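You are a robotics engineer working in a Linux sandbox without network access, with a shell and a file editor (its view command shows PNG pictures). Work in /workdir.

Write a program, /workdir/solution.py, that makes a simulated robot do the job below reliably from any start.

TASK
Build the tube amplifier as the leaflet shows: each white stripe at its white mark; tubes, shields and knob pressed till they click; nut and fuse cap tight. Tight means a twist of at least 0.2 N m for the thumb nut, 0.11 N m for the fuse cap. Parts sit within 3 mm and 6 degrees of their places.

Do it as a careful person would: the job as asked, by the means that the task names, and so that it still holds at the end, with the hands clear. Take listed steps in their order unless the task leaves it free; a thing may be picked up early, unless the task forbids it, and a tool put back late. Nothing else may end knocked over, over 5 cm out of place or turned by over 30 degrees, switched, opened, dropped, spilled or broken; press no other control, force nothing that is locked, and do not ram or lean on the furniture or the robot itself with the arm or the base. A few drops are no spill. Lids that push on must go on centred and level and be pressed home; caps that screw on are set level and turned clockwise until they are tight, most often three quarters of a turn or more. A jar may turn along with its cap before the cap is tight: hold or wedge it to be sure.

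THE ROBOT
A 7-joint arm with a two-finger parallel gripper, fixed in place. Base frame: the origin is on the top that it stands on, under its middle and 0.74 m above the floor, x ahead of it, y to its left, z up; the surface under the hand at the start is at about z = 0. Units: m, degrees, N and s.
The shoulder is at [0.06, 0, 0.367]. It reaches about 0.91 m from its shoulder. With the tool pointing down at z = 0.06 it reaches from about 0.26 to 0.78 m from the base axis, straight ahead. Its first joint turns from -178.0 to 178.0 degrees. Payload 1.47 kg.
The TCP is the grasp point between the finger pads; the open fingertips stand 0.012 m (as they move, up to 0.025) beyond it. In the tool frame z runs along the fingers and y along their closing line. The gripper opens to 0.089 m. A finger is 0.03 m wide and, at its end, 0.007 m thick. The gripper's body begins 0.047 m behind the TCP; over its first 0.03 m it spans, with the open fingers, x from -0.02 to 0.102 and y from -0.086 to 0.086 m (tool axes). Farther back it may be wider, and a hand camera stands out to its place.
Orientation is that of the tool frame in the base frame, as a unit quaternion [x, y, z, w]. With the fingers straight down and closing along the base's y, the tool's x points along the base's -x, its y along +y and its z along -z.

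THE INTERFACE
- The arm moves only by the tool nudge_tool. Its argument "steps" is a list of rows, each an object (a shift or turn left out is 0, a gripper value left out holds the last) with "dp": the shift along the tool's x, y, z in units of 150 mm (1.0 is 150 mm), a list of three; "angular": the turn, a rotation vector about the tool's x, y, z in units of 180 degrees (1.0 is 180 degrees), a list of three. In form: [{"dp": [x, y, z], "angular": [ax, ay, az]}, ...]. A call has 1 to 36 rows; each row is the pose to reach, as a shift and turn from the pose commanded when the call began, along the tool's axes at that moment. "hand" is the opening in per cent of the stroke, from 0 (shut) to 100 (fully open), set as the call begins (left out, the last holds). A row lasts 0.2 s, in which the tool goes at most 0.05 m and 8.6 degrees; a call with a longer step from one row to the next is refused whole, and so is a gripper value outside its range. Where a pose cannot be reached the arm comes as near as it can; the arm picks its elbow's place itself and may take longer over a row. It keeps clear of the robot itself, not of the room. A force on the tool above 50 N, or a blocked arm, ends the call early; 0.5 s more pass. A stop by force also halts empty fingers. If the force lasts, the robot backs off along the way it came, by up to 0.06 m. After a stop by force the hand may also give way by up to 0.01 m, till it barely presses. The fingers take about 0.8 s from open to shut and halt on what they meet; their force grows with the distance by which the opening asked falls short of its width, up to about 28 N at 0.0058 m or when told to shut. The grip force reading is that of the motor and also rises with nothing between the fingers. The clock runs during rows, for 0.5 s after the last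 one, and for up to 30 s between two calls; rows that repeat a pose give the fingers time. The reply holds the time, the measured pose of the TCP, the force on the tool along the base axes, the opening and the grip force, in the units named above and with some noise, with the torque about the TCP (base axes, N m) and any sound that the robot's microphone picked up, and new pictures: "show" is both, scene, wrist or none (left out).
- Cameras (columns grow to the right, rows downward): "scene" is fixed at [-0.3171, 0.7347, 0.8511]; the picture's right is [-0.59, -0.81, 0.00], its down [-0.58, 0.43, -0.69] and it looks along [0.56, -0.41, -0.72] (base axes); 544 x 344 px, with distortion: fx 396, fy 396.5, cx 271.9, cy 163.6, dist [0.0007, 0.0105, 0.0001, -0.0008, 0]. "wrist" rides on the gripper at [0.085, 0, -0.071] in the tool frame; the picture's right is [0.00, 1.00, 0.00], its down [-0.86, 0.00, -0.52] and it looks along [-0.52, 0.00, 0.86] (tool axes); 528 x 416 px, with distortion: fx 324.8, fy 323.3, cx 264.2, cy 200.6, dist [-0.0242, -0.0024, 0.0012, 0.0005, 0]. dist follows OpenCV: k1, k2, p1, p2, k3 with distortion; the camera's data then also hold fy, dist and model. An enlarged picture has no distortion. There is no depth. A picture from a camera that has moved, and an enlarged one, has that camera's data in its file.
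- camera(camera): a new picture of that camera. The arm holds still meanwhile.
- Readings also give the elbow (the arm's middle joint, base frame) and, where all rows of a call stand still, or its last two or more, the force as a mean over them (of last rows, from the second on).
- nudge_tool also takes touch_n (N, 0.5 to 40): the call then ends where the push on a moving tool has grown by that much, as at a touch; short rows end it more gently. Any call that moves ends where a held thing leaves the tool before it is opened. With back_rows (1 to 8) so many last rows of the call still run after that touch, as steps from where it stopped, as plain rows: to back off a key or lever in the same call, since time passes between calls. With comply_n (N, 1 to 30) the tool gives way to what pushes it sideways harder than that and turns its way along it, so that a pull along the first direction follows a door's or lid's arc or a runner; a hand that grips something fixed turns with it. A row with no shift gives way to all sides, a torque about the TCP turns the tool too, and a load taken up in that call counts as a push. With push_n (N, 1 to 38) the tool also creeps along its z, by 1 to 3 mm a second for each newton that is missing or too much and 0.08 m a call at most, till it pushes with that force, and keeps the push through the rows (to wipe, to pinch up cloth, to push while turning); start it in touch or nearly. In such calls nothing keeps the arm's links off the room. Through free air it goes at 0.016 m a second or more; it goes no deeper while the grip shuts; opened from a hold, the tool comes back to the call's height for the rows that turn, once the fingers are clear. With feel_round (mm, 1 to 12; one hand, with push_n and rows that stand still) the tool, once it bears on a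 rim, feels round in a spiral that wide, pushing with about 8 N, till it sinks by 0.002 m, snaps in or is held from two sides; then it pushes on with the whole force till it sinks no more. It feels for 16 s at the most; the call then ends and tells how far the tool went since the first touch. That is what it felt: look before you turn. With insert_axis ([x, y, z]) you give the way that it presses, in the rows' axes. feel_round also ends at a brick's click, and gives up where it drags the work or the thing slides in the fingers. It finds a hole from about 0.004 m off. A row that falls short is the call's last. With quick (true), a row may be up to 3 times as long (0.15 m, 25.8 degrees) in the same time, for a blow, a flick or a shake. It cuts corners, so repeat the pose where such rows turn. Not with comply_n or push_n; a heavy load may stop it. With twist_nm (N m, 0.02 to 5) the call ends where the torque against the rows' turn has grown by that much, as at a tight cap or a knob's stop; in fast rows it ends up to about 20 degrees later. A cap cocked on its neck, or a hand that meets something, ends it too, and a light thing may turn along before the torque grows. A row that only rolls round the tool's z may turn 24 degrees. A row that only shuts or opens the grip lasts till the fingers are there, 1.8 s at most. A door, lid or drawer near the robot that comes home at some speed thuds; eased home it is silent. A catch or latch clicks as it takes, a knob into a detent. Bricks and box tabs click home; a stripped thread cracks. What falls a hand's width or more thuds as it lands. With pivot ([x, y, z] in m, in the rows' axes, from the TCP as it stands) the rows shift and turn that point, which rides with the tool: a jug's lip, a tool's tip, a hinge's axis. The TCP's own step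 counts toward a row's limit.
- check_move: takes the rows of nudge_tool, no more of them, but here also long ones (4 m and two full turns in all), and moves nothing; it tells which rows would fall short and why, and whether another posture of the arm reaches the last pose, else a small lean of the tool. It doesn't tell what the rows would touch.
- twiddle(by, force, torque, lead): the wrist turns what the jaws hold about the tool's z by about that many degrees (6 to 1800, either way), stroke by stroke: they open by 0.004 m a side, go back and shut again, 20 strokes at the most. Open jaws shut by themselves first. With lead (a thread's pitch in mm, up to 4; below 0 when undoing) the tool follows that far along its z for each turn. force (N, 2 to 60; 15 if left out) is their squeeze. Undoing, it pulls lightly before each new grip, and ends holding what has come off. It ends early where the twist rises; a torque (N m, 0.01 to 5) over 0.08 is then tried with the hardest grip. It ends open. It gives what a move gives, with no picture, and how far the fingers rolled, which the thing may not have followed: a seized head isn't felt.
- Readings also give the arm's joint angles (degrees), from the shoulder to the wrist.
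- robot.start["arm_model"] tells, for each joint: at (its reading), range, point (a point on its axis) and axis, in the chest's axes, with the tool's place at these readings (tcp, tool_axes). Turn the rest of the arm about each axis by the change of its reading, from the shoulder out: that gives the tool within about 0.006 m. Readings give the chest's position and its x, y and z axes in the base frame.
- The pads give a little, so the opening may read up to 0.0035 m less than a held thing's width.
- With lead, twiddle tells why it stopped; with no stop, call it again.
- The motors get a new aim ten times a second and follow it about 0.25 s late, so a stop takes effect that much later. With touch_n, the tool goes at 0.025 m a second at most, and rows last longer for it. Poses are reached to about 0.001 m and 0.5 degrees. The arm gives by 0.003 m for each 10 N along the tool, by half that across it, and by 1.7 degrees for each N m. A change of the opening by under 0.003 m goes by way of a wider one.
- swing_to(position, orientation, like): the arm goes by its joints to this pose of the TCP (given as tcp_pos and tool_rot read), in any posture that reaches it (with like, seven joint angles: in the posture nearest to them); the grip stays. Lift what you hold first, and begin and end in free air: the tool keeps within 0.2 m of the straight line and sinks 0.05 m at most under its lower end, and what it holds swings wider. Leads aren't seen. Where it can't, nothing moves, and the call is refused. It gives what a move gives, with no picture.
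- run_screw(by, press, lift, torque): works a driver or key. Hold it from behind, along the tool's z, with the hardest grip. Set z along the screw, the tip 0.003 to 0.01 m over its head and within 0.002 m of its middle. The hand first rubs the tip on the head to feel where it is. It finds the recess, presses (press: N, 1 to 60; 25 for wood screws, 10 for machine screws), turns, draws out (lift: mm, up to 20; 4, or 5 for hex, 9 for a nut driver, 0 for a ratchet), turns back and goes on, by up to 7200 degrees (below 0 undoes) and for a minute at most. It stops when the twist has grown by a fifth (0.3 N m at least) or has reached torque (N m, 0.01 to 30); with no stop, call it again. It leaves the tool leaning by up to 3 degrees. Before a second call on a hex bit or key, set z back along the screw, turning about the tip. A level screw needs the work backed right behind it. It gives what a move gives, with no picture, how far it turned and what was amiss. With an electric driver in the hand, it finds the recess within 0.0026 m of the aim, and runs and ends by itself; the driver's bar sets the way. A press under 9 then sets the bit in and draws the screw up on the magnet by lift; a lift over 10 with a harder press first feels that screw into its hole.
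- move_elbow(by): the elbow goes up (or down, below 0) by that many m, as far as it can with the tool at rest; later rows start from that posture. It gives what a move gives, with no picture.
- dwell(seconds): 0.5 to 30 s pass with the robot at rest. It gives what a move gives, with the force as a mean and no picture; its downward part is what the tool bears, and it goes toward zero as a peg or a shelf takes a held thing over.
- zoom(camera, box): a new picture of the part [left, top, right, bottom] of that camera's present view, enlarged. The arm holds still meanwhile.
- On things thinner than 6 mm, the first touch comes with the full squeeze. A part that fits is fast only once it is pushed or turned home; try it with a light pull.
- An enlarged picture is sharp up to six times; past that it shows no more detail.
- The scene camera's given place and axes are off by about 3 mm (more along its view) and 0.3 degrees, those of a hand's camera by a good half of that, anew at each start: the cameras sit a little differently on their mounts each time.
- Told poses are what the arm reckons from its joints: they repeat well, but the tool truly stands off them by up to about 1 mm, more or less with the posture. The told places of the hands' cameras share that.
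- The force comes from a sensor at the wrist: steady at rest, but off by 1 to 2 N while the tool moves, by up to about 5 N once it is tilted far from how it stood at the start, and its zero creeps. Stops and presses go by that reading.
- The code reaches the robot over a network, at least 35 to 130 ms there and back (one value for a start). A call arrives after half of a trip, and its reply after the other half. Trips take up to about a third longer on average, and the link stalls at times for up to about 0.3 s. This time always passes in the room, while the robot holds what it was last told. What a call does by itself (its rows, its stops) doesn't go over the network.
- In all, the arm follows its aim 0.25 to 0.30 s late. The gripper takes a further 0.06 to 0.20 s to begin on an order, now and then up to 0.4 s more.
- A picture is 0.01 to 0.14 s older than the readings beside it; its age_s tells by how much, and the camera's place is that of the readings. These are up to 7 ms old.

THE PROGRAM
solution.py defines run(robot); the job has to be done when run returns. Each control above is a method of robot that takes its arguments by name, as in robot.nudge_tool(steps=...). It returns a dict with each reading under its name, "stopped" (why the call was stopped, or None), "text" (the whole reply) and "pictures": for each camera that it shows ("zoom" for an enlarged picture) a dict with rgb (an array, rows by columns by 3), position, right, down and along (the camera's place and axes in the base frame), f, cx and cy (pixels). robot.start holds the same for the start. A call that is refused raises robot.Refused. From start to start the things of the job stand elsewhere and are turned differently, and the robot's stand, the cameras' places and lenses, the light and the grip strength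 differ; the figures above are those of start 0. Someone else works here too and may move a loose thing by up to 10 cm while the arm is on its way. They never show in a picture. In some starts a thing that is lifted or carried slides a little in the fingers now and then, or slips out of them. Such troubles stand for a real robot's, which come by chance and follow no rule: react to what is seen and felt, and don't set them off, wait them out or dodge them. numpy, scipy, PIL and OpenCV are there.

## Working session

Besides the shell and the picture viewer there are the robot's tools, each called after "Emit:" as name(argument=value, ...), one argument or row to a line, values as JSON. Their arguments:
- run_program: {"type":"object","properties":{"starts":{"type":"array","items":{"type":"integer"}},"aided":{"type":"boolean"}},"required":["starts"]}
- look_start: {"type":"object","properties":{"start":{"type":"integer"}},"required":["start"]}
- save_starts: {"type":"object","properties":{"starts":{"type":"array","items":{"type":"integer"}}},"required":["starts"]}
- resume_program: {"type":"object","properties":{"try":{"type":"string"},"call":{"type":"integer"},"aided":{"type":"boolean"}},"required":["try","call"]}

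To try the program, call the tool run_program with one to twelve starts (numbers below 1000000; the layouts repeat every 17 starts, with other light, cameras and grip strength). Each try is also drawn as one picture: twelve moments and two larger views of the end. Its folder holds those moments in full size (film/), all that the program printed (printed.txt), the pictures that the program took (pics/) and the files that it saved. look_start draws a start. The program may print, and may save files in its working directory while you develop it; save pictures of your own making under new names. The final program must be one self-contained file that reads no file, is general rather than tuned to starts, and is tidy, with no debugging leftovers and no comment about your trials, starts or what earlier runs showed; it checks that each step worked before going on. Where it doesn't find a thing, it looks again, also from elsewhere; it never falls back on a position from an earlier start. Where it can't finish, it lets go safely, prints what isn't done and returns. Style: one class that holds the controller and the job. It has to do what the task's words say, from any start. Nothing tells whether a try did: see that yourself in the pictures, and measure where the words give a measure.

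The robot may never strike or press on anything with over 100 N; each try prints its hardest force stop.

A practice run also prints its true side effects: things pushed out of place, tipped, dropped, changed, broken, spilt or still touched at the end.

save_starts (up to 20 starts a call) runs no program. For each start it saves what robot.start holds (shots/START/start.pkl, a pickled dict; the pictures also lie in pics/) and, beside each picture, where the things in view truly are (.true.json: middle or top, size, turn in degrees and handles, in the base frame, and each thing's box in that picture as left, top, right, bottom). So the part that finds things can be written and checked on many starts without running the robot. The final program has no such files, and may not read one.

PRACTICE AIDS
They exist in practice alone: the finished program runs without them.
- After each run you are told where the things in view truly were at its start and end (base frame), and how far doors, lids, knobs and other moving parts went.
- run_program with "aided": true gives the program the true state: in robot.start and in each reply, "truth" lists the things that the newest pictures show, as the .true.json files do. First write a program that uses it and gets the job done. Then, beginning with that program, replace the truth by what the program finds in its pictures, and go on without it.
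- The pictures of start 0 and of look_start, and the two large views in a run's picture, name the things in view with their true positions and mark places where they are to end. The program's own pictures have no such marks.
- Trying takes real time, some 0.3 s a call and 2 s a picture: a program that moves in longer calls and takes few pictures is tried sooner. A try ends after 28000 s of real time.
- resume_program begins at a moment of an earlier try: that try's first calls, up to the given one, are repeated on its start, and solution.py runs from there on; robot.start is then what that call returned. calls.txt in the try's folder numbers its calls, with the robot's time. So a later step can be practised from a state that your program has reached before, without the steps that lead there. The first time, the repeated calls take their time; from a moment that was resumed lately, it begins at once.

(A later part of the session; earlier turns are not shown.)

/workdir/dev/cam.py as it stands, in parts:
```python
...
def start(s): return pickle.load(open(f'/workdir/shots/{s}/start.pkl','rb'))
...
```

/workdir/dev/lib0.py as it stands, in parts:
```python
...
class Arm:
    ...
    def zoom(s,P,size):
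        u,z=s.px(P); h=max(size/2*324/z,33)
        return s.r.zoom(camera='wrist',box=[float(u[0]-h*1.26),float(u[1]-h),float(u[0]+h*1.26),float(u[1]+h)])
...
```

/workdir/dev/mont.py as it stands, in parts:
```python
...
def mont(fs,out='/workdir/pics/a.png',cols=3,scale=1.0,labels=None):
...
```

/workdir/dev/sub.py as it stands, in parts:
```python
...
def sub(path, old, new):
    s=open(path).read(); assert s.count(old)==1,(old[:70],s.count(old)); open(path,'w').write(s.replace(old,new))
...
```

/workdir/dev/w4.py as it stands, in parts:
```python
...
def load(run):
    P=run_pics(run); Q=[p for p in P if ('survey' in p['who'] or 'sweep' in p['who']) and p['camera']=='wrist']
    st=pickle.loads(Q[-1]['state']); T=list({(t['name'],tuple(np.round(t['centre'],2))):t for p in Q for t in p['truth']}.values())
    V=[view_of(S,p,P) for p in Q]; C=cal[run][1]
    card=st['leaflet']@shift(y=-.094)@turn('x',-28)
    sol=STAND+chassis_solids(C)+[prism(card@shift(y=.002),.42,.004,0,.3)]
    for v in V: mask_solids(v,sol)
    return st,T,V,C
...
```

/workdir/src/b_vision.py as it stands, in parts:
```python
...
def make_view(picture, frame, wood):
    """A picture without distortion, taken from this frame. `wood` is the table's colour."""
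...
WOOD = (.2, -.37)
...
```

```bash
cd /workdir && cat src/y_aided.py src/y_dev.py src/y_stress.py src/z_log.py dev/res.py dev/x/r1.py dev/lg.sh dev/sub.py
```

```text
KIND={'transformer cover':'cover','thumb nut':'thumb nut','fuse block':'block','fuse':'fuse','fuse cap':'fuse cap','amplifier knob':'knob','tall vacuum tube':'tall tube','short vacuum tube':'short tube','tube shield':'shield','tube holder':'holder'}
class Dev(AmplifierBuilder):
    def locate(s,kind):
        s.subject=kind; part=super().locate(kind); print('=====',kind,part.frame[:3,3],'upright' if part.frame[2,2]>.7 else 'lying' if part.frame[2,2]>-.7 else 'overturned'); return part
    def choose(s,part,targets,limit=np.inf,mounting=False,**k):
        p=super().choose(part,targets,limit,mounting,**k)
        print('plan', '' if mounting else 'stand' if is_upright(targets[0]) else 'lay', '' if mounting else part.kind, '%.1f/%.0f'%(p.cost,np.degrees(np.arccos(np.clip(-p.grasp[2,2],-1,1)))) if p else None); return p

class Dev(Dev):
    def drop(s,mount):
        rnd=s.rnd; plan=s.plan; part=s.held
        way=s.route(s.tool,moved(plan.target@plan.turn,plan.rise*UP)@inverse(s.grip),s.spheres(),part)
        share=rnd.uniform(-.4,.6); path=np.vstack([line(s.tool,way.across[0],8),way.across]); k=int(max(share,0)*len(path))
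        if share<0: s.move(moved(s.tool,share*.15*UP)); path=line(s.tool,moved(s.tool,.04*UP),6)
        if k>1: s.follow(path[:k])
        print('DROP',part.kind,round(share,2),s.tool[:3,3],s.reply['time_s']); s.held=None
        s.follow(path[max(k-1,0):max(k-1,0)+6],.015,hand=percent(s.reply['opening']+.012)); s.held=part
        s.fingers(0)
    def mount(s,mount):
        if s.todo: s.todo=False; s.drop(mount)
        print('GOT',s.held.kind,s.reply['time_s']); s.put_back()
    def inspect(s,part):
        ok=s.measure(part); c=[t for t in s.robot.truth if KIND.get(t['name'])==part.kind]
        if c: t=min(c,key=lambda t:length(t['centre']-middle(part))); print('  truth',part.kind,ok,'tilt',t.get('tilt'),'mine',round(np.degrees(np.arccos(part.frame[2,2].clip(-1,1)))),'err',((middle(part)-t['centre'])*1000).round(1))
        if ok: return True
        s.doubt(part); s.search(middle(part)); return False
    def build(s):
        s.rnd=np.random.default_rng(int(s.robot.start['pictures']['wrist']['f']*100))
        s.survey(); print('stock', s.missing())
        kinds=['cover','thumb nut','fuse','fuse cap','knob','shield',s.rnd.choice(['tall tube','short tube'])]; s.rnd.shuffle(kinds)
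        for kind in kinds:
            s.todo=True; kind=str(kind); t=s.reply['time_s']
            ok=s.fit3(kind); print('All' if ok else 'Not',kind,round(s.reply['time_s']-t))
            if not ok:
                if s.held: s.fingers(s.reply['opening']+PLAY); s.rise()
                break
    def fit3(s,kind):
        trouble=None
        for attempt in range(4):
            try:
                if trouble: s.recover()
                s.fetch(kind,PARTS[kind].mounts[0]); s.mount(None); return True
            except RuntimeError as e:
                trouble=e; print(('' if attempt else ' ')+f'{kind}: {e}')
                if 'nowhere' in str(e): break
        return False


# ===== development harness =====
import pickle, time
class Logged:
    def __init__(s, robot):
        s.r = robot; s.Refused = robot.Refused; s.start = robot.start; s.n = 0; s.truth = robot.start.get('truth', []); s.pics = []; s.owner = None
    def __getattr__(s, name):
        def call(**k):
            import inspect
            who = '/'.join([f.function for f in inspect.stack(0)[1:7] if f.function not in ('follow', 'call', 'build', 'run', 'picture', 'close_up', 'fit', 'fetch', '<module>', '_run_code', 'run_path', '_run_module_code', 'move')][:3][::-1])
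            s.n += 1
            try: r = getattr(s.r, name)(**k)
            except s.Refused as e:
                print(s.n, who, name, 'REFUSED', str(e)[:200]); raise
            extra = [l[:60 if name != 'check_move' and l.startswith('stopped') else 170] for l in r['text'].split('\n') if l and not l.startswith(('time_s', 'tcp_pos', 'tool_rot', 'contact_force', 'moment', 'opening', 'finger_force', 'joint', 'elbow', 'chest', 'stops so', 'truth', 'mean f', 'pic'))]
            if name in ('camera', 'zoom'):
                s.truth = r.get('truth', []); o = s.owner
                p = list(r['pictures'].values())[0]
                s.pics.append(dict(n=s.n, who=who, pic={a: b for a, b in p.items() if a != 'rgb'}, camera=k['camera'], truth=s.truth, tool=o.tool.copy(), opening=o.reply['opening'], held=o.held and o.held.kind, grip=o.grip, q=o.reply['joint angles'],
                                   subject=getattr(o, 'subject', None), mount=o.camera, state=pickle.dumps(dict(chassis=o.chassis, table=o.table, leaflet=o.leaflet, loose=o.loose, fitted=o.fitted, camera=o.camera, wood=o.wood))))
                print(s.n, who, name)
            elif name == 'check_move':
                print(s.n, who, 'check', extra)
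            else:
                print(s.n, who, len(k.get('steps', [])), {a: (round(b, 2) if isinstance(b, float) else b) for a, b in k.items() if a not in ('steps', 'insert_axis', 'position', 'orientation', 'like', 'pivot')} or '', 't%.0f' % r['time_s'], 'p', *np.round(np.array(r['tcp_pos']) * 1000, 1), 'F', *r['contact_force'], 'Mz', r['moment'][2], 'o%.1f' % (1000 * r['opening']), 'q', *np.round(r['joint angles']).astype(int), extra or '')
            return r
        return call
    def save(s):
        pickle.dump(s.pics, open('pics.pkl', 'wb'))
def run(robot):
    np.set_printoptions(precision=4, suppress=True, linewidth=200)
    log = Logged(robot)
    b = globals().get('Dev', AmplifierBuilder)(log); log.owner = b
    import contextlib
    try:
        with open('log.txt', 'w') as f, contextlib.redirect_stdout(f): b.build()
    finally:
        print(*[l[:150] for l in open('log.txt') if l.startswith(('All', 'Not', 'NO ', 'chassis:', 'TROUBLE') + tuple(k + ':' for k in PARTS))][:12], sep='', end='')
        import resource; log.save(); print('cpu', round(time.process_time()), 'MB', resource.getrusage(0).ru_maxrss // 1000, 'calls', log.n, 'pics', len(log.pics), 'robot time', b.reply['time_s'])
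"""res.py snippet.py RUN:CALL [RUN:CALL ...] : solution.py that restores the state of the last picture at or before CALL (chosen by the time reading) and runs exp(b)."""
import sys,pickle,glob,base64,subprocess,zlib,re
D=[]
for a in sys.argv[2:]:
    name,call=a.split(':'); run=glob.glob('/workdir/runs/%s*'%name)[0]; call=int(call); PP=pickle.load(open(run+'/pics.pkl','rb'))
    P=[p for p in PP if p['n']<=call][-1]; wrist=[p for p in PP if p['camera']=='wrist' and 'dist' in p['pic']][0]['pic']
    line=[l for l in open(run+'/log.txt') if l.startswith('%d '%call)][0]; pos=[float(x)/1000 for x in line.split(' p ')[1].split()[:3]]
    D.append(dict(state=P['state'],held=P['held'],grip=P['grip'],subject=P['subject'],lens=wrist,pos=pos)); print(P['n'],P['who'],P['held'],line[:150])
blob=base64.b64encode(zlib.compress(pickle.dumps(D))).decode()
subprocess.run(['/workdir/dev/mk.sh','y_aided.py','y_dev.py','z_log.py'])
open('/workdir/solution.py','a').write('''
import base64,zlib
_D=pickle.loads(zlib.decompress(base64.b64decode(%r)))
class Dev(Dev):
    def __init__(s,robot):
        d=min(_D,key=lambda d:length(np.array(d['pos'])-robot.start['tcp_pos']))
        robot.start={**robot.start,'pictures':{'wrist':{**d['lens'],'rgb':np.zeros((416,528,3))}}}
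        super().__init__(robot)
        for k,v in pickle.loads(d['state']).items(): setattr(s,k,v)
        s.subject=d['subject']
        if d['held']: s.held=[p for p in s.loose if p.kind==d['held']][0]; s.grip=d['grip']
    def build(s): exp(s)
'''%blob+open(sys.argv[1]).read())
def exp(b):
    b.tidy=False; kind=b.subject
    for a in range(3):
        try:
            if a: b.recover()
            b.fetch(kind,PARTS[kind].mounts[0]); print('All',kind); b.put_back(); return
        except RuntimeError as e: print(f'{kind}: {e}')
#!/bin/bash
# lg.sh RUN : summary lines of a log
grep -vE '^[0-9]+ |^stroke' runs/$1*/log.txt | cut -c1-${2:-170}
A,B,C='/workdir/src/a_geometry.py','/workdir/src/b_vision.py','/workdir/src/c_builder.py'
def sub(path, old, new):
    s=open(path).read(); assert s.count(old)==1,(old[:70],s.count(old)); open(path,'w').write(s.replace(old,new))
def block(path, start, end, new):
    s=open(path).read(); assert s.count(start)==1,(start,s.count(start)); i=s.index(start); j=s.index(end,i+1) if end else len(s); open(path,'w').write(s[:i]+new+s[j:])
```

```bash
cd /workdir && python3 dev/res.py dev/x/r1.py 026_start127:299 026_start132:691 && ls runs | tail -12
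```

```text
1988 /workdir/solution.py
296 locate/inspect/measure None 299 measure/look_at/travel 2  t482 p 258.9 -208.9 104.4 F -1.0 0.3 -0.1 Mz 0.0 o69.7 q -33 -1 -13 166 -1 15 89 ['hardest press of base, trunk or arm s
688 locate/inspect/measure None 691 measure/look_at/travel 2  t1038 p 211.4 -232.6 118.9 F 0.1 0.3 -0.2 Mz 0.03 o69.5 q -55 -1 -2 158 0 35 153 

023_start117
024_start113
025_start102
025_start107
025_start112
025_start113
026_start119
026_start123
026_start127
026_start130
026_start132
026_start134
```

Emit:
resume_program(
  try="026_start127",
  call=299,
  aided=true,
)

```text
start 127: the program ran to its end; ended at 3070 s after 1405 calls; force stops 0; side effects: none; picture: runs/027_start127/film.png
truly, at the start (base frame, m): amplifier chassis middle [0.284, -0.035, 0.06], turned -130.0 degrees; transformer cover middle [0.24, -0.452, 0.029], turned -60.0 degrees; tall vacuum tube middle [0.6, 0.258, 0.017], turned -81.0 degrees; tall vacuum tube middle [0.4, 0.127, 0.017], turned 29.0 degrees; short vacuum tube middle [0.593, 0.013, 0.037], turned -10.0 degrees; short vacuum tube middle [0.461, 0.235, 0.015], turned 65.0 degrees; tube shield middle [0.489, -0.042, 0.039], turned 151.0 degrees; tube shield middle [0.707, 0.011, 0.039], turned 115.0 degrees; thumb nut middle [0.194, -0.223, 0.007], turned 138.0 degrees; fuse cap middle [0.335, -0.172, 0.013], turned -76.0 degrees; amplifier knob middle [0.225, -0.318, 0.009], turned -61.0 degrees; tube holder middle [0.544, 0.127, 0.009], turned -133.0 degrees
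truly, at the end (base frame, m): amplifier chassis middle [0.284, -0.035, 0.06], turned -130.0 degrees; transformer cover middle [0.24, -0.452, 0.029], turned -60.0 degrees; fuse middle [0.121, -0.279, 0.016], turned -158.0 degrees; tall vacuum tube middle [0.6, 0.258, 0.017], turned -81.0 degrees; tall vacuum tube middle [0.4, 0.127, 0.017], turned 29.0 degrees; short vacuum tube middle [0.593, 0.013, 0.037], turned -10.0 degrees; short vacuum tube middle [0.461, 0.235, 0.015], turned 65.0 degrees; tube shield middle [0.489, -0.042, 0.039], turned 151.0 degrees; tube shield middle [0.707, 0.011, 0.039], turned 115.0 degrees; thumb nut middle [0.194, -0.223, 0.007], turned 138.0 degrees; amplifier knob middle [0.221, -0.314, 0.009], turned -63.0 degrees; fuse block middle [0.121, -0.279, 0.007], turned -158.0 degrees
fuse cap: it is nowhere to be seen
fuse cap: it is nowhere to be seen
fuse cap: it is nowhere to be seen
cpu 859 MB 416 calls 1405 pics 439 robot time 3070.2
```

Emit:
resume_program(
  try="026_start132",
  call=691,
  aided=true,
)

```text
start 132: the program ran to its end; ended at 3338 s after 1267 calls; force stops 1, the hardest at 56 N; side effects: none; picture: runs/028_start132/film.png
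truly, at the start (base frame, m): amplifier chassis middle [0.272, -0.058, 0.06], turned -126.0 degrees; transformer cover middle [0.15, -0.367, 0.029], turned 97.0 degrees; tall vacuum tube middle [0.616, 0.166, 0.017], turned 134.0 degrees; tall vacuum tube middle [0.524, -0.105, 0.017], turned -42.0 degrees; short vacuum tube middle [0.645, 0.093, 0.015], turned 57.0 degrees; short vacuum tube middle [0.412, 0.154, 0.037], turned 123.0 degrees; tube shield middle [0.594, 0.26, 0.039], turned -50.0 degrees; tube shield middle [0.639, -0.023, 0.039], turned 116.0 degrees; thumb nut middle [0.091, -0.447, 0.007], turned 147.0 degrees; fuse cap middle [0.328, -0.201, 0.013], turned -104.0 degrees; amplifier knob middle [-0.016, -0.299, 0.009], turned -84.0 degrees; leaflet middle [0.522, -0.268, 0.133], turned -135.0 degrees; tube holder middle [0.509, 0.092, 0.009], turned -133.0 degrees
truly, at the end (base frame, m): amplifier chassis middle [0.272, -0.058, 0.06], turned -126.0 degrees; transformer cover middle [0.204, -0.238, 0.028], turned -61.0 degrees; fuse middle [0.272, 0.349, 0.016], turned -167.0 degrees; tall vacuum tube middle [0.616, 0.166, 0.017], turned 134.0 degrees; tall vacuum tube middle [0.524, -0.105, 0.017], turned -42.0 degrees; short vacuum tube middle [0.645, 0.093, 0.015], turned 57.0 degrees; short vacuum tube middle [0.412, 0.154, 0.037], turned 123.0 degrees; tube shield middle [0.594, 0.26, 0.039], turned -50.0 degrees; tube shield middle [0.639, -0.023, 0.039], turned 116.0 degrees; thumb nut middle [0.091, -0.447, 0.007], turned 147.0 degrees; fuse cap middle [0.329, -0.2, 0.013], turned -103.0 degrees; amplifier knob middle [0.403, 0.388, 0.009], turned -45.0 degrees; tube holder middle [0.509, 0.092, 0.009], turned -133.0 degrees
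cover: it is nowhere to be seen
cover: it is nowhere to be seen
cover: it is nowhere to be seen
cpu 768 MB 417 calls 1267 pics 396 robot time 3338.3
```

```bash
cd /workdir && dev/lg.sh 027 | head -70; echo; dev/lg.sh 028 | head -90
```

```text
inspect fuse cap [0.1976 0.3482] 0.27 [ 11.7383   4.0892 -12.    ] [-0.97 -0.25  0.  ]
search 0.13 6 []
inspect fuse cap [ 0.0777 -0.2088] 0.04 [-42.5211  35.653    0.    ] [0. 0. 1.]
search 0.13 6 ['fuse cap']
search 0.3 13 ['fuse cap']
search 1.5 14 []
inspect fuse cap [0.0082 0.0682] 0.02 [ 36.1105 -17.0704   0.    ] [0. 0. 1.]
search 0.13 6 ['fuse cap']
search 0.3 13 ['fuse cap']
search 1.5 14 []
inspect fuse cap [0.1428 0.3555] 0.21 [23.4081  2.1367  0.    ] [ 0.99  0.13 -0.  ]
search 0.13 6 ['fuse cap']
search 0.3 13 ['fuse cap']
search 1.5 14 []
fuse cap: it is nowhere to be seen
chassis 0.83 [ 0.2023 -0.1208] -0.01
search 0.13 6 ['fuse cap']
search 0.3 13 ['fuse cap']
search 1.5 14 ['fuse cap']
search 0.13 6 ['fuse cap']
search 0.3 12 ['fuse cap']
search 1.5 14 ['fuse cap']
fuse cap: it is nowhere to be seen
chassis 0.84 [-0.3336  0.3527] 0.04
search 0.13 6 ['fuse cap']
search 0.3 14 ['fuse cap']
search 1.5 14 ['fuse cap']
search 0.13 6 ['fuse cap']
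search 0.3 13 ['fuse cap']
search 1.5 14 []
inspect fuse cap [ 0.0871 -0.2086] 0.05 [-50.4824  27.8466 -13.    ] [0. 0. 1.]
search 0.13 6 ['fuse cap']
search 0.3 13 ['fuse cap']
search 1.5 14 []
inspect fuse cap [ 0.0844 -0.181 ] 0.05 [-28.8421  17.86   -13.    ] [0. 0. 1.]
search 0.13 6 ['fuse cap']
search 0.3 13 ['fuse cap']
search 1.5 14 []
inspect fuse cap [ 0.0898 -0.1844] 0.05 [-36.5698  31.4082 -13.    ] [0. 0. 1.]
search 0.13 6 ['fuse cap']
search 0.3 13 ['fuse cap']
search 1.5 14 ['fuse cap']
search 0.13 6 ['fuse cap']
search 0.3 14 ['fuse cap']
search 1.5 14 []
inspect fuse cap [0.0077 0.0837] 0.02 [ 32.4647 -30.2063 -13.    ] [0. 0. 1.]
search 0.13 6 ['fuse cap']
search 0.3 13 ['fuse', 'fuse cap', 'short tube']
search 1.5 14 ['fuse cap']
fuse cap: it is nowhere to be seen

inspect cover [0.1099 0.0086] 0.11 [50.5371 -4.1919  0.    ] [ 0. -0. -1.]
search 0.13 6 []
inspect cover [0.2375 0.2054] 0.28 [-117.419   -32.0361    0.    ] [0.91 0.41 0.  ]
search 0.13 6 []
inspect cover [0.1074 0.2788] 0.16 [-22.9324  19.2534  30.    ] [ 0.  0. -1.]
search 0.13 6 []
inspect cover [0.158  0.2959] 0.22 [-35.7654  95.0506  28.    ] [ 0.38 -0.93  0.  ]
search 0.13 6 ['cover']
search 0.3 13 []
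cover: it is nowhere to be seen
chassis 0.8 [0.0133 0.0354] 0.07
search 0.13 6 []
inspect cover [0.1582 0.1812] 0.19 [-39.0032 -85.3493   0.    ] [0.13 0.99 0.  ]
search 0.13 6 ['cover']
search 0.3 13 ['cover']
search 1.5 14 []
inspect cover [0.1442 0.1997] 0.18 [-74.7552 -26.3356   0.    ] [0.99 0.15 0.  ]
search 0.13 6 ['cover']
search 0.3 13 ['cover']
search 1.5 14 []
inspect cover [0.2052 0.169 ] 0.24 [-106.6318  -68.7018    0.    ] [0.91 0.41 0.  ]
search 0.13 6 ['cover']
search 0.3 13 ['cover']
search 1.5 14 []
inspect cover [0.2521 0.3321] 0.32 [-16.585  -47.0312  30.    ] [ 0.  0. -1.]
search 0.13 6 ['cover']
search 0.3 13 ['cover']
search 1.5 14 []
cover: it is nowhere to be seen
chassis 0.79 [-0.0675  0.1661] 0.05
search 0.13 6 []
inspect cover [0.2362 0.    ] 0.24 [-38.5793  17.766   58.    ] [ 0. -0. -1.]
search 0.13 6 ['cover']
search 0.3 13 ['cover']
search 1.5 14 []
inspect cover [0.1853 0.1797] 0.22 [ -3.4761 130.9705   0.    ] [ 0.18 -0.98  0.  ]
search 0.13 6 ['cover']
search 0.3 13 ['cover']
search 1.5 14 []
inspect cover [0.2382 0.2307] 0.28 [-93.0575 -46.624   28.    ] [0.91 0.42 0.  ]
search 0.13 6 ['cover']
search 0.3 13 ['cover']
search 1.5 14 ['cover']
search 0.13 7 ['cover']
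search 0.3 14 ['cover']
search 1.5 14 []
inspect cover [0.1299 0.1595] 0.16 [-23.7301  22.1472  30.    ] [ 0.  0. -1.]
search 0.13 6 ['cover']
search 0.3 13 ['cover']
search 1.5 14 []
cover: it is nowhere to be seen
```

```bash
cd /workdir && head -40 runs/027_start127/log.txt | cut -c1-200; echo; sed -n '/^29[0-9] /,/^310 /p' runs/026_start127/log.txt | cut -c1-200 | head -50; head -5 runs/027_start127/calls.txt; grep -n "^ *299" runs/026_start127/calls.txt | cut -c1-200; cat dev/mont.py
```

```text
1 measure/look_at/travel 2 {'hand': 78.65} t484 p 260.8 -212.7 104.1 F -1.0 0.4 0.4 Mz -0.01 o69.7 q -33 0 -14 165 -1 16 75 ['hardest press of base, trunk or arm so far: 78 N']
2 locate/inspect/measure zoom
3 measure/look_at/travel 2 {'hand': 78.65} t485 p 290.9 -244.3 103.5 F -1.0 0.2 0.1 Mz -0.02 o69.7 q -33 6 -13 156 3 18 71 ['hardest press of base, trunk or arm so far: 78 N']
4 look_at/travel/swing 0  t487 p 311.3 -234.6 104.0 F -0.9 0.0 -0.1 Mz -0.02 o69.7 q -40 7 -2 155 0 18 -13 ['hardest press of base, trunk or arm so far: 78 N']
5 measure/look_at/travel 1  t488 p 283.4 -208.7 104.2 F -0.4 0.2 0.0 Mz -0.01 o69.7 q -40 2 -3 162 1 16 -14 ['hardest press of base, trunk or arm so far: 78 N']
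6 locate/inspect/measure zoom
7 measure/look_at/travel 2 {'hand': 78.65} t489 p 282.9 -208.0 147.9 F -0.8 -0.4 -0.4 Mz -0.01 o69.7 q -40 -9 -3 162 -1 27 -13 ['hardest press of base, trunk or arm so far: 78 N']
8 look_at/travel/swing 0  t492 p 261.5 -202.2 148.1 F -1.0 0.1 -0.1 Mz -0.05 o69.7 q -41 -6 -4 156 -1 42 -134 ['hardest press of base, trunk or arm so far: 78 N']
9 measure/look_at/travel 1  t493 p 261.1 -202.9 108.4 F -1.0 -0.3 0.2 Mz -0.05 o69.7 q -41 3 -4 156 0 34 -135 ['hardest press of base, trunk or arm so far: 78 N']
10 locate/inspect/measure zoom
inspect fuse cap [0.1976 0.3482] 0.27 [ 11.7383   4.0892 -12.    ] [-0.97 -0.25  0.  ]
11 sweep/look_at/travel 3 {'hand': 78.65} t496 p 260.0 -202.4 216.5 F -0.8 0.1 -0.4 Mz -0.03 o69.7 q -43 -17 -2 152 -1 57 -134 ['hardest press of base, trunk or arm so far: 78 N']
12 look_at/travel/swing 0  t498 p 320.4 -161.6 217.3 F -0.8 -0.3 -0.1 Mz -0.02 o69.7 q -31 -22 -1 158 0 44 -32 ['hardest press of base, trunk or arm so far: 78 N']
13 inspect/search/sweep camera
14 sweep/look_at/travel 1 {'hand': 78.65} t499 p 319.3 -161.3 217.3 F -0.9 0.1 -0.3 Mz -0.01 o69.7 q -31 -23 -1 159 -1 44 -31 ['hardest press of base, trunk or arm so far: 78 N']
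15 inspect/search/sweep camera
16 sweep/look_at/travel 1 {'hand': 78.65} t500 p 319.2 -161.5 221.3 F -0.8 0.1 -0.1 Mz -0.02 o69.7 q -31 -23 -1 159 -1 44 -31 ['hardest press of base, trunk or arm so far: 78 N']
17 look_at/travel/swing 0  t502 p 285.8 -56.9 221.2 F -1.0 0.2 0.0 Mz -0.05 o69.7 q -17 -30 0 161 4 60 -64 ['hardest press of base, trunk or arm so far: 78 N']
18 inspect/search/sweep camera
19 sweep/look_at/travel 1 {'hand': 78.65} t503 p 286.2 -56.8 221.4 F -1.1 -0.3 -0.1 Mz -0.06 o69.7 q -17 -30 0 161 4 60 -64 ['hardest press of base, trunk or arm so far: 78 N']
20 look_at/travel/swing 0  t505 p 224.3 -144.4 246.8 F -1.0 0.1 0.1 Mz -0.07 o69.7 q -37 -22 -2 151 -3 76 -142 ['hardest press of base, trunk or arm so far: 78 N']
21 inspect/search/sweep camera
22 sweep/look_at/travel 6 {'hand': 78.65} t507 p 341.0 -243.8 177.2 F -0.7 -0.3 -0.2 Mz -0.02 o69.7 q -35 -3 -6 148 -1 35 -146 ['hardest press of base, trunk or arm so far: 78 N']
23 inspect/search/sweep camera
24 sweep/look_at/travel 2 {'hand': 78.65} t509 p 380.0 -202.4 176.7 F -0.8 -0.1 -0.5 Mz -0.01 o69.7 q -30 -2 -2 147 -1 34 -137 ['hardest press of base, trunk or arm so far: 78 N']
25 inspect/search/sweep camera
search 0.13 6 []
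26 measure/look_at/travel 5 {'hand': 78.65} t517 p 276.8 -212.5 119.5 F -1.1 -0.2 -0.1 Mz -0.01 o69.7 q -34 -3 -10 163 -1 20 -148 ['hardest press of base, trunk or arm so far: 78 N']
27 locate/inspect/measure zoom
28 measure/look_at/travel 1 {'hand': 78.65} t519 p 303.8 -238.7 118.8 F -0.8 0.0 -0.2 Mz -0.02 o69.7 q -34 3 -10 156 2 21 -150 ['hardest press of base, trunk or arm so far: 78 N']
29 look_at/travel/swing 0  t524 p 289.7 -242.6 119.5 F -0.9 0.0 -0.3 Mz -0.02 o69.7 q -39 2 -8 157 1 21 88 ['hardest press of base, trunk or arm so far: 78 N']
30 measure/look_at/travel 2  t525 p 258.3 -209.8 104.1 F -0.7 -0.5 0.0 Mz -0.01 o69.7 q -39 -1 -8 166 0 15 89 ['hardest press of base, trunk or arm so far: 78 N']
31 locate/inspect/measure zoom
32 measure/look_at/travel 2 {'hand': 78.65} t526 p 289.9 -242.8 103.7 F -0.6 -0.8 -0.2 Mz -0.01 o69.7 q -38 6 -8 157 3 18 86 ['hardest press of base, trunk or arm so far: 78 N']
33 look_at/travel/swing 0  t529 p 310.3 -234.2 103.8 F -1.3 -0.3 -0.3 Mz -0.01 o69.7 q -46 7 3 155 -2 18 -12 ['hardest press of base, trunk or arm so far: 78 N']
34 measure/look_at/travel 1  t530 p 283.2 -209.1 104.9 F -1.3 -0.5 -0.5 Mz -0.02 o69.7 q -46 1 3 162 0 16 -14 ['hardest press of base, trunk or arm so far: 78 N']
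35 locate/inspect/measure zoom
inspect fuse cap [ 0.0777 -0.2088] 0.04 [-42.5211  35.653    0.    ] [0. 0. 1.]
36 sweep/look_at/travel 4 {'hand': 78.65} t533 p 308.3 -200.9 216.7 F -0.9 -0.2 -0.3 Mz -0.01 o69.7 q -41 -19 2 156 1 43 -9 ['hardest press of base, trunk or arm so far: 78 N']
37 inspect/search/sweep camera

290 recover/search/sweep camera
search 0.13 6 []
291 measure/look_at/travel 7 {'hand': 78.65} t470 p 279.9 -211.2 104.0 F -0.9 -0.2 -0.1 Mz -0.01 o69.7 q -41 2 -3 162 0 16 1 ['hardest press of base, trunk or arm so far: 78 N']
292 locate/inspect/measure zoom
293 measure/look_at/travel 2 {'hand': 78.65} t471 p 280.0 -210.9 158.2 F -0.8 -0.1 -0.2 Mz -0.02 o69.7 q -41 -12 -3 162 -2 30 2 ['hardest press of base, trunk or arm so far: 78 N']
294 look_at/travel/swing 0  t474 p 269.3 -213.3 159.3 F -0.8 0.1 0.0 Mz -0.02 o69.7 q -46 -13 0 163 0 30 -121 ['hardest press of base, trunk or arm so far: 78 N']
295 measure/look_at/travel 2  t476 p 268.4 -214.0 118.7 F -0.8 0.0 0.0 Mz -0.01 o69.7 q -45 -3 0 164 0 19 -121 ['hardest press of base, trunk or arm so far: 78 N']
296 locate/inspect/measure zoom
297 measure/look_at/travel 2 {'hand': 78.65} t477 p 296.6 -242.5 118.7 F -0.8 0.3 -0.1 Mz -0.01 o69.7 q -45 3 -1 156 0 21 -121 ['hardest press of base, trunk or arm so far: 78 N']
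298 look_at/travel/swing 0  t482 p 290.6 -242.7 118.6 F -0.9 0.0 -0.1 Mz -0.01 o69.7 q -33 2 -13 157 2 21 87 ['hardest press of base, trunk or arm so far: 78 N']
299 measure/look_at/travel 2  t482 p 258.9 -208.9 104.4 F -1.0 0.3 -0.1 Mz 0.0 o69.7 q -33 -1 -13 166 -1 15 89 ['hardest press of base, trunk or arm so far: 78 N']
300 locate/inspect/measure zoom
inspect fuse cap [0.6375 0.7305] 0.78 [ 0.2127 -0.3568  0.    ] [ 0. -0. -1.]
  truth fuse cap True tilt 180 mine 180 err [ 0.8 -1.  -0.5]
===== fuse cap [ 0.2708 -0.2     0.025 ] overturned
plan stand fuse cap None
plan lay fuse cap None
plan stand fuse cap None
plan lay fuse cap None
plan stand fuse cap None
plan lay fuse cap None
plan stand fuse cap None
plan lay fuse cap None
plan stand fuse cap None
plan lay fuse cap None
plan stand fuse cap None
plan lay fuse cap None
plan stand fuse cap None
plan lay fuse cap None
plan stand fuse cap None
plan lay fuse cap None
plan stand fuse cap None
plan lay fuse cap None
plan stand fuse cap None
plan lay fuse cap None
plan stand fuse cap None
plan lay fuse cap None
fuse cap: there is no way to take it
Not fuse cap 264
1 0.1 s camera
2 1.1 s nudge_tool
3 4.9 s swing_to
4 5.0 s camera
5 5.0 s camera
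299:299 482.5 s nudge_tool
import cv2,glob,sys,numpy as np,os
GAM=float(os.environ.get("G",1))
def mont(fs,out='/workdir/pics/a.png',cols=3,scale=1.0,labels=None):
    ims=[cv2.imread(f) if isinstance(f,str) else np.ascontiguousarray(f) for f in fs]
    H=max(i.shape[0] for i in ims);W=max(i.shape[1] for i in ims)
    o=[]
    for k,(f,i) in enumerate(zip(fs,ims)):
        i=cv2.copyMakeBorder(i,0,H-i.shape[0],0,W-i.shape[1],0)
        if GAM!=1: i=(255*(i/255.)**GAM).astype(np.uint8)
        if scale!=1: i=cv2.resize(i,None,fx=scale,fy=scale,interpolation=cv2.INTER_AREA)
        t=labels[k] if labels else (os.path.basename(f)[:-4] if isinstance(f,str) else '')
        cv2.putText(i,str(t),(3,14),0,0.45,(0,255,255),1); o.append(i)
    while len(o)%cols:o.append(o[0]*0)
    cv2.imwrite(out,np.vstack([np.hstack(o[i:i+cols]) for i in range(0,len(o),cols)]))
if __name__=='__main__':
    run=glob.glob('/workdir/runs/%s*'%sys.argv[1])[0]
    ids=[]
    for t in sys.argv[2].split(','):
        if '-' in t: a,b=t.split('-'); ids+=range(int(a),int(b)+1)
        else: ids.append(int(t))
    fs=[f for i in ids for f in sorted(glob.glob(run+'/pics/%03d_*.png'%i))]
    mont(fs,cols=int(sys.argv[3]) if len(sys.argv)>3 else 3,scale=float(sys.argv[4]) if len(sys.argv)>4 else 1)
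```

```bash
cd /workdir && python3 - <<'E'
import pickle,numpy as np
np.set_printoptions(precision=4,suppress=True)
for run,kind,lo,hi in (('027_start127','fuse cap',0,30),('026_start127','fuse cap',285,312),('028_start132','transformer cover',0,30),('026_start132','transformer cover',680,705)):
    P=pickle.load(open('runs/%s/pics.pkl'%run,'rb'))
    print(run)
    for i,p in enumerate(P):
        if lo<=p['n']<=hi: print(i,p['n'],p['who'],[(t['centre'],t.get('tilt')) for t in p['truth'] if t['name']==kind])
E
ls runs/027_start127/pics | head
```

```text
027_start127
0 2 locate/inspect/measure [([0.27, -0.199, 0.013], 180)]
1 6 locate/inspect/measure [([0.27, -0.199, 0.013], 180)]
2 10 locate/inspect/measure [([0.27, -0.199, 0.013], 180)]
3 13 inspect/search/sweep [([0.27, -0.199, 0.013], 180)]
4 15 inspect/search/sweep [([0.27, -0.199, 0.013], 180)]
5 18 inspect/search/sweep [([0.27, -0.199, 0.013], 180)]
6 21 inspect/search/sweep [([0.27, -0.199, 0.013], 180)]
7 23 inspect/search/sweep [([0.27, -0.199, 0.013], 180)]
8 25 inspect/search/sweep [([0.27, -0.199, 0.013], 180)]
9 27 locate/inspect/measure [([0.27, -0.199, 0.013], 180)]
026_start127
86 288 recover/search/sweep [([0.27, -0.199, 0.013], 180)]
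87 290 recover/search/sweep [([0.27, -0.199, 0.013], 180)]
88 292 locate/inspect/measure [([0.27, -0.199, 0.013], 180)]
89 296 locate/inspect/measure [([0.27, -0.199, 0.013], 180)]
90 300 locate/inspect/measure [([0.27, -0.199, 0.013], 180)]
028_start132
0 4 locate/inspect/measure [([0.204, -0.238, 0.028], 90)]
1 7 locate/inspect/measure [([0.204, -0.238, 0.028], 90)]
2 11 locate/inspect/measure [([0.204, -0.238, 0.028], 90)]
3 15 inspect/search/sweep [([0.204, -0.238, 0.028], 90)]
4 18 inspect/search/sweep [([0.204, -0.238, 0.028], 90)]
5 21 inspect/search/sweep [([0.204, -0.238, 0.028], 90)]
6 25 inspect/search/sweep [([0.204, -0.238, 0.028], 90)]
7 28 inspect/search/sweep [([0.204, -0.238, 0.028], 90)]
026_start132
174 680 set_aside/take/check_place [([0.204, -0.238, 0.028], 90)]
175 684 locate/inspect/measure [([0.204, -0.238, 0.028], 90)]
176 688 locate/inspect/measure [([0.204, -0.238, 0.028], 90)]
177 692 locate/inspect/measure [([0.204, -0.238, 0.028], 90)]
1003_wrist.json
1003_wrist.png
1006_wrist.json
1006_wrist.png
1010_wrist.json
1010_wrist.png
1012_wrist.json
1012_wrist.png
1014_wrist.json
1014_wrist.png
```

```bash
cd /workdir && ls runs/027_start127/pics/*zoom.png | sort -t/ -k4 -n | head -3; ls runs/026_start127/pics/30*zoom.png runs/026_start127/pics/29*zoom.png; python3 - <<'E'
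import sys,glob; sys.path[:0]=['dev']
from mont import mont
a=sorted(glob.glob('runs/027_start127/pics/*zoom.png'),key=lambda f:int(f.split('/')[-1].split('_')[0]))[:3]
b=sorted(glob.glob('runs/026_start127/pics/29*zoom.png')+glob.glob('runs/026_start127/pics/300*zoom.png'))[-3:]
mont(a+b,cols=3,scale=.5)
E
```

```text
runs/027_start127/pics/339_zoom.png
runs/027_start127/pics/343_zoom.png
runs/027_start127/pics/347_zoom.png
runs/026_start127/pics/294_zoom.png
runs/026_start127/pics/299_zoom.png
runs/026_start127/pics/304_zoom.png
```

View /workdir/pics/a.png

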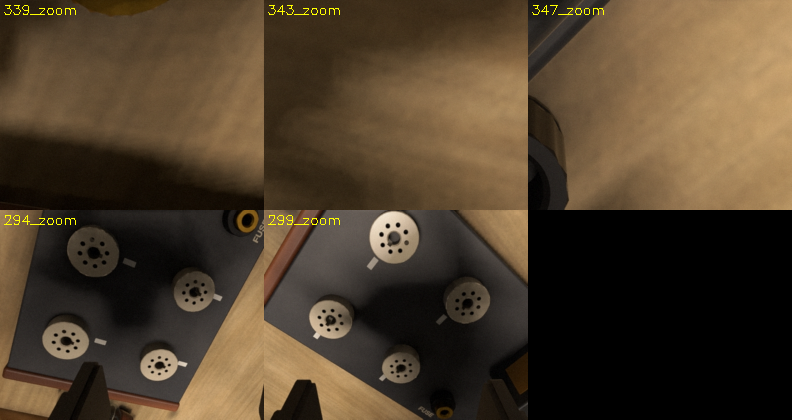

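```bash
cd /workdir && python3 - <<'E'
import sys; sys.path[:0]=['/workdir/dev']
from sub import *
sub('/workdir/dev/res.py',"        s.subject=d['subject']\n","        s.subject=d['subject']; s.lens=make_view(robot.start['pictures']['wrist'],s.camera,WOOD)\n")
E
for f in runs/02[2-8]*/log.txt; do echo $f $(grep -c "hardest press" $f); grep -m1 -B2 "hardest press" $f | cut -c1-260; done; grep -h "stopped" runs/028*/log.txt | cut -c1-250
```

```text
runs/022_start85/log.txt 193
138 sweep/look_at/travel 2 {'hand': 78.65} t215 p 223.0 169.6 318.5 F -0.3 -0.2 0.0 Mz 0.0 o70.1 q 47 -38 2 149 -2 80 19 
139 look_at/travel/swing 0 {'position': [0.2380992590781706, -0.11674764941179494, 0.32115533950022046], 'like': [-31.677050694330944, -49.19207999448606, 0.08648623926850973, 155.79414352948217, -1.4999691281893632, 79.35765693228811, 81.27190186713479], 'ori
140 look_at/travel/swing 0 {'position': [-0.014083350031258612, -0.1806314072560093, 0.3175756895163466], 'like': [-112.21001165605468, -61.290190952583785, -0.06934481400807613, 162.28097232129448, -0.06195624433016178, 79.0092072204161, 142.76848894927093], 
runs/022_start87/log.txt 0
runs/022_start90/log.txt 0
runs/022_start93/log.txt 0
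runs/022_start97/log.txt 368
182 look_at/travel/swing swing_to REFUSED it found no way there; nothing moved
183 look_at/travel/swing swing_to REFUSED it found no way there; nothing moved
184 sweep/look_at/travel 20  t292 p -319.4 7.3 295.3 F -0.3 0.7 -0.2 Mz 0.03 o69.9 q 92 -80 62 143 72 92 -24 ['the forearm leant on something, up to 54 N', 'hardest press of base, trunk or arm so far: 53 N', 'stopped in row 1: the arm was blocked (forearm on s
runs/022_start99/log.txt 0
runs/023_start102/log.txt 0
runs/023_start103/log.txt 0
runs/023_start105/log.txt 0
runs/023_start108/log.txt 0
runs/023_start110/log.txt 0
runs/023_start112/log.txt 0
runs/023_start113/log.txt 186
35 sweep/look_at/travel 6 {'hand': 78.65} t41 p 295.4 467.9 480.5 F -0.3 0.0 -0.4 Mz -0.01 o70.0 q 56 0 8 96 0 73 3 
36 look_at/travel/swing 0  t43 p 385.0 -84.7 504.2 F -0.1 0.1 -0.1 Mz 0.0 o70.0 q -15 -25 0 112 1 93 -60 
37 look_at/travel/swing 0  t46 p 249.9 -249.3 549.6 F -0.6 0.6 1.3 Mz -0.05 o70.0 q -77 -40 6 119 23 90 -129 ['the forearm leant on something, up to 330 N', 'hardest press of base, trunk or arm so far: 315 N', 'stopped: the force on the tool passed its limit a
runs/023_start117/log.txt 0
runs/024_start113/log.txt 1
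26 _run_module_as_main swing_to REFUSED it found no way there; nothing moved
27 _run_module_as_main swing_to REFUSED it found no way there; nothing moved
28 _run_module_as_main 0  t6 p 407.9 -18.4 663.1 F 4.1 -0.4 1.2 Mz 0.47 o88.8 q -33 21 2 77 84 156 -3 ['the forearm leant on something, up to 50 N', 'hardest press of base, trunk or arm so far: 50 N', 'stopped: the arm was blocked (hand on something outside); 
runs/025_start102/log.txt 0
runs/025_start107/log.txt 0
runs/025_start112/log.txt 0
runs/025_start113/log.txt 0
runs/026_start119/log.txt 0
runs/026_start123/log.txt 0
runs/026_start127/log.txt 175
38 sweep/look_at/travel 1  t57 p 183.6 95.0 282.7 F -0.4 0.0 -0.4 Mz 0.0 o69.9 q 34 -57 4 165 2 84 140 
39 survey/sweep camera
40 sweep/look_at/travel 23 {'hand': 78.65} t62 p 173.6 -160.8 480.7 F 0.1 0.1 -0.3 Mz 0.0 o69.9 q 40 -77 -29 124 -30 128 81 ['the forearm leant on something, up to 37 N', 'hardest press of base, trunk or arm so far: 37 N', 'stopped in row 14: the arm was block
runs/026_start130/log.txt 0
runs/026_start132/log.txt 0
runs/026_start134/log.txt 0
runs/027_start127/log.txt 965
1 measure/look_at/travel 2 {'hand': 78.65} t484 p 260.8 -212.7 104.1 F -1.0 0.4 0.4 Mz -0.01 o69.7 q -33 0 -14 165 -1 16 75 ['hardest press of base, trunk or arm so far: 78 N']
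runs/028_start132/log.txt 583
418 sweep/look_at/travel 23 {'hand': 78.65} t1776 p -209.9 -50.9 323.7 F -0.6 -0.1 0.0 Mz 0.02 o69.5 q -53 -116 -37 141 -62 142 119 ["out of reach, approached as far as the arm can: row 22 (row 22: the arm would meet the robot's body; short by 0.005 m and 0.0 
419 sweep/look_at/travel 1 {'hand': 78.65} t1776 p -209.8 -51.0 323.7 F -0.6 -0.4 -0.2 Mz 0.04 o69.5 q -53 -116 -37 141 -62 142 119 
420 look_at/travel/swing 0  t1780 p -63.7 -113.3 398.2 F -0.4 -1.5 -1.2 Mz 0.0 o69.5 q -64 -24 -44 130 -18 126 20 ['the wrist leant on something, up to 47 N', 'hardest press of base, trunk or arm so far: 41 N', 'stopped: the arm was blocked (hand on something 
420 look_at/travel/swing 0  t1780 p -63.7 -113.3 398.2 F -0.4 -1.5 -1.2 Mz 0.0 o69.5 q -64 -24 -44 130 -18 126 20 ['the wrist leant on something, up to 47 N', 'hardest press of base, trunk or arm so far: 41 N', 'stopped: the arm was blocked (hand on 
422 look_at/travel/swing 0  t1783 p -71.4 -126.7 425.3 F -0.4 -1.4 -1.0 Mz 0.03 o69.5 q -71 -24 -40 124 -16 127 16 ['the wrist leant on something, up to 31 N', 'hardest press of base, trunk or arm so far: 41 N', 'stopped: the arm was blocked; the com
424 look_at/travel/swing 0  t1785 p -70.6 -129.0 423.5 F -0.2 -1.4 -1.1 Mz 0.03 o69.5 q -71 -25 -40 124 -15 126 15 ['the wrist leant on something, up to 41 N', 'hardest press of base, trunk or arm so far: 41 N', 'stopped: the arm was blocked; the com
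634 look_at/travel/swing 0  t2178 p -159.1 -138.2 330.1 F -0.5 -0.5 -0.6 Mz -0.02 o69.5 q -49 -65 -58 134 -45 119 100 ['the wrist leant on something, up to 111 N', 'hardest press of base, trunk or arm so far: 41 N', 'stopped: the arm was blocked; the
1144 look_at/travel/swing 0  t3094 p -103.8 -84.5 368.1 F -0.2 -1.4 -1.6 Mz 0.0 o69.5 q -72 -21 -42 136 -28 121 33 ['the wrist leant on something, up to 33 N', 'hardest press of base, trunk or arm so far: 41 N', 'stopped: the arm was blocked (hand on
1259 look_at/travel/swing 0  t3324 p -155.5 -169.9 343.4 F 3.4 1.4 0.3 Mz 0.18 o69.5 q -51 -46 -53 135 -45 110 77 ['the forearm leant on something, up to 69 N', 'hardest press of base, trunk or arm so far: 61 N', 'stopped: the force on the tool passe
1260 sweep/look_at/travel 1 {'hand': 78.65} t3325 p -155.5 -168.7 343.7 F -0.4 -0.2 -1.6 Mz 0.0 o69.5 q -51 -46 -53 135 -44 111 77 ['the forearm leant on something, up to 53 N', 'hardest press of base, trunk or arm so far: 61 N', "stopped in row 1: t
1261 look_at/travel/swing 0  t3326 p -69.2 -231.7 434.4 F -1.6 -0.1 -1.1 Mz -0.01 o69.5 q -54 -42 -31 128 -33 108 48 ['the forearm leant on something, up to 16 N', 'hardest press of base, trunk or arm so far: 61 N', "stopped: the arm was blocked (arm
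```

```bash
cd /workdir && ls -la --time-style=full-iso runs/027_start127 runs/028_start132 | grep -E "log.txt|calls.txt|solution|printed"; cat dev/mock.py; cat dev/mall.sh; du -sh runs; df -h . | tail -1
```

```text
-rw-r--r--  1 agent agent   37765 1970-01-01 00:00:00.000000000 +0000 calls.txt
-rw-r--r--  1 agent agent  183048 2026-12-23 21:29:12.408105178 +0000 log.txt
-rw-r--r--  1 agent agent     158 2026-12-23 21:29:12.436105179 +0000 printed.txt
-rw-r--r--  1 agent agent  107172 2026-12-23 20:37:08.997117333 +0000 solution.py
-rw-r--r--  1 agent agent   43674 1970-01-01 00:00:00.000000000 +0000 calls.txt
-rw-r--r--  1 agent agent  150631 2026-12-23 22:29:27.516237307 +0000 log.txt
-rw-r--r--  1 agent agent     149 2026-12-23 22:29:27.544237308 +0000 printed.txt
-rw-r--r--  1 agent agent  107172 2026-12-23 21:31:14.606243460 +0000 solution.py
import sys,io,contextlib,time,copy,glob,re; sys.path[:0]=['/workdir','/workdir/dev']
import solution as S
from solution import *
from cam import start
from data import *
class Mock:
    class Refused(Exception): pass
    def __init__(s,k):
        s.start=start(k); s.T=shift(*s.start['tcp_pos']); s.T[:3,:3]=Rotation.from_quat(s.start['tool_rot']).as_matrix(); s.o=.089; s.t=0; s.b=None; s.turns=0
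    def rep(s,stopped=None,text=''):
        return dict(tcp_pos=s.T[:3,3].tolist(),tool_rot=Rotation.from_matrix(s.T[:3,:3]).as_quat().tolist(),opening=s.o,stopped=stopped,text=text,time_s=s.t,pictures={**s.start['pictures'],'zoom':s.start['pictures']['wrist']},contact_force=[0,0,0],moment=[0,0,.5],**{'joint angles':[0]*7})
    def nudge_tool(s,steps,hand=None,**k):
        assert 0<len(steps)<=36
        if hand is not None: s.o=hand*.00089 if hand else s.b.w
        T0=s.T; prev=np.eye(4); Pv=shift(*k.get('pivot',(0,0,0)))
        for r in steps:
            D=Pv@shift(*(np.array(r.get('dp',[0,0,0]))*.15))@spin(np.array(r.get('angular',[0,0,0]))*np.pi)@inverse(Pv)
            e=inverse(prev)@D; assert length(e[:3,3])<.05; prev=D; s.T=T0@D; s.t+=.2
        s.t+=.6
        if 'push_n' in k: return s.rep(text='heard: snap')
        if 'twist_nm' in k:
            s.turns+=len(steps)*8
            if s.turns>500: s.turns=0; return s.rep('twist')
        return s.rep()
    def swing_to(s,position,orientation,like):
        s.T=shift(*position); s.T[:3,:3]=Rotation.from_quat(orientation).as_matrix(); s.t+=3
        return s.rep()
    def check_move(s,steps): return s.rep(text='ok')
    def camera(s,**k): return s.rep()
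    zoom=camera
def layout(k):
    run=os.path.basename(glob.glob('/workdir/runs/0[12][90]_start%d'%(68+k))[0]); return pickle.loads(pickle.load(open('/workdir/runs/'+run+'/pics.pkl','rb'))[-1]['state'])
class M(Dev):
    def survey(s):
        st=layout(s.k%17); s.chassis,s.table,s.leaflet,s.loose=st['chassis'],st['table'],st['leaflet'],st['loose']; s.rnd=np.random.default_rng(s.k)
        home=turn('z',heading(s.chassis[:3,3]-SHOULDER)); home=moved(home@shift(.36,0,.4)@turn('x',180),SHOULDER*[1,1,0]); s.swing(home,joints_for(home))
        for k in s.missing(): s.loose.append(Record(kind=k,frame=shift(*s.free_spots(None,1)[0])))
        for t in s.loose: t.scores=[1,0]; t.fallen=False; t.floor=t.frame[2,3] if is_upright(t.frame) else 0.
        if os.environ.get('SWEEP'):
            pl=s.resting_places(); v=s.sweep(pl[pl[:,2]==0],.36); n=sum(sees(mask_solids(x,s.surroundings(*s.loose)),[middle(t) for t in s.loose]).astype(int) for x in v); print('sweep',len(v),'%.0fs'%s.robot.t,n); raise KeyError
    def grasp(s,tool,width,*a): s.w=width; return super().grasp(tool,width,*a)
    def inspect(s,part):
        if not s.look_at(middle(part),.2,(22,32)): print('NOLOOK')
        return True
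    def put_down(s,t,fl):
        p=s.held; lying=not is_upright(p.frame); super().put_down(t,fl)
        if lying and (is_upright(p.frame) or not p.fallen): p.frame=p.frame@turn('z',s.rnd.uniform(0,360))
    def check_place(s,p): return True
    def check_grip(s): pass
    def check_chassis(s,v): return 0
    def check_seat(s,p):
        if not s.look_at(middle(p),.2,(25,35,45),heading(-s.chassis[:3,1]) if 'tube' in p.kind else None): print('NOSEAT')
    def resists_a_pull(s): return True
    def search(s,c): print('SEARCH')
S.settle=lambda t,v: changed(t,scores=[0,0])
if __name__=='__main__':
  for k in map(int,sys.argv[1:]):
    r=Mock(k%17); b=M(r); b.k=k; r.b=b; t=time.time(); f=io.StringIO()
    try:
        with contextlib.redirect_stdout(f): b.build()
    except KeyError: pass
    L=[l for l in f.getvalue().split('\n') if not l.startswith(('[','height','stroke','stock','rack','twist','tight'))]
    txt=' '.join((l.split('[')[0] if l[:3]=='===' else l).replace('===== ','| ') for l in L)
    txt=txt.replace('thumb ','').replace(' tube','').replace('fuse cap','cap'); txt=re.sub(r'drag cost (\d+\.\d)\d*',r'drag \1',txt); txt=re.sub(r'slide costs \[.*?\]','',txt)
    print(k,'%.0fs cpu, %.0f robot'%(time.time()-t,r.t),txt[:600],flush=True)
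cd /workdir; export OMP_NUM_THREADS=1 OPENBLAS_NUM_THREADS=1; timeout 500 python3 dev/mock.py 0 1 2 3 4 5 6 7 8 > /tmp/m1 2>&1 & timeout 500 python3 dev/mock.py 9 10 11 12 13 14 15 16 > /tmp/m2 2>&1; wait; cat /tmp/m1 /tmp/m2 | sed 's/  */ /g; s/plan //g'
1.8G	runs
/dev/vda        252G  3.2G   78G   4% /
```

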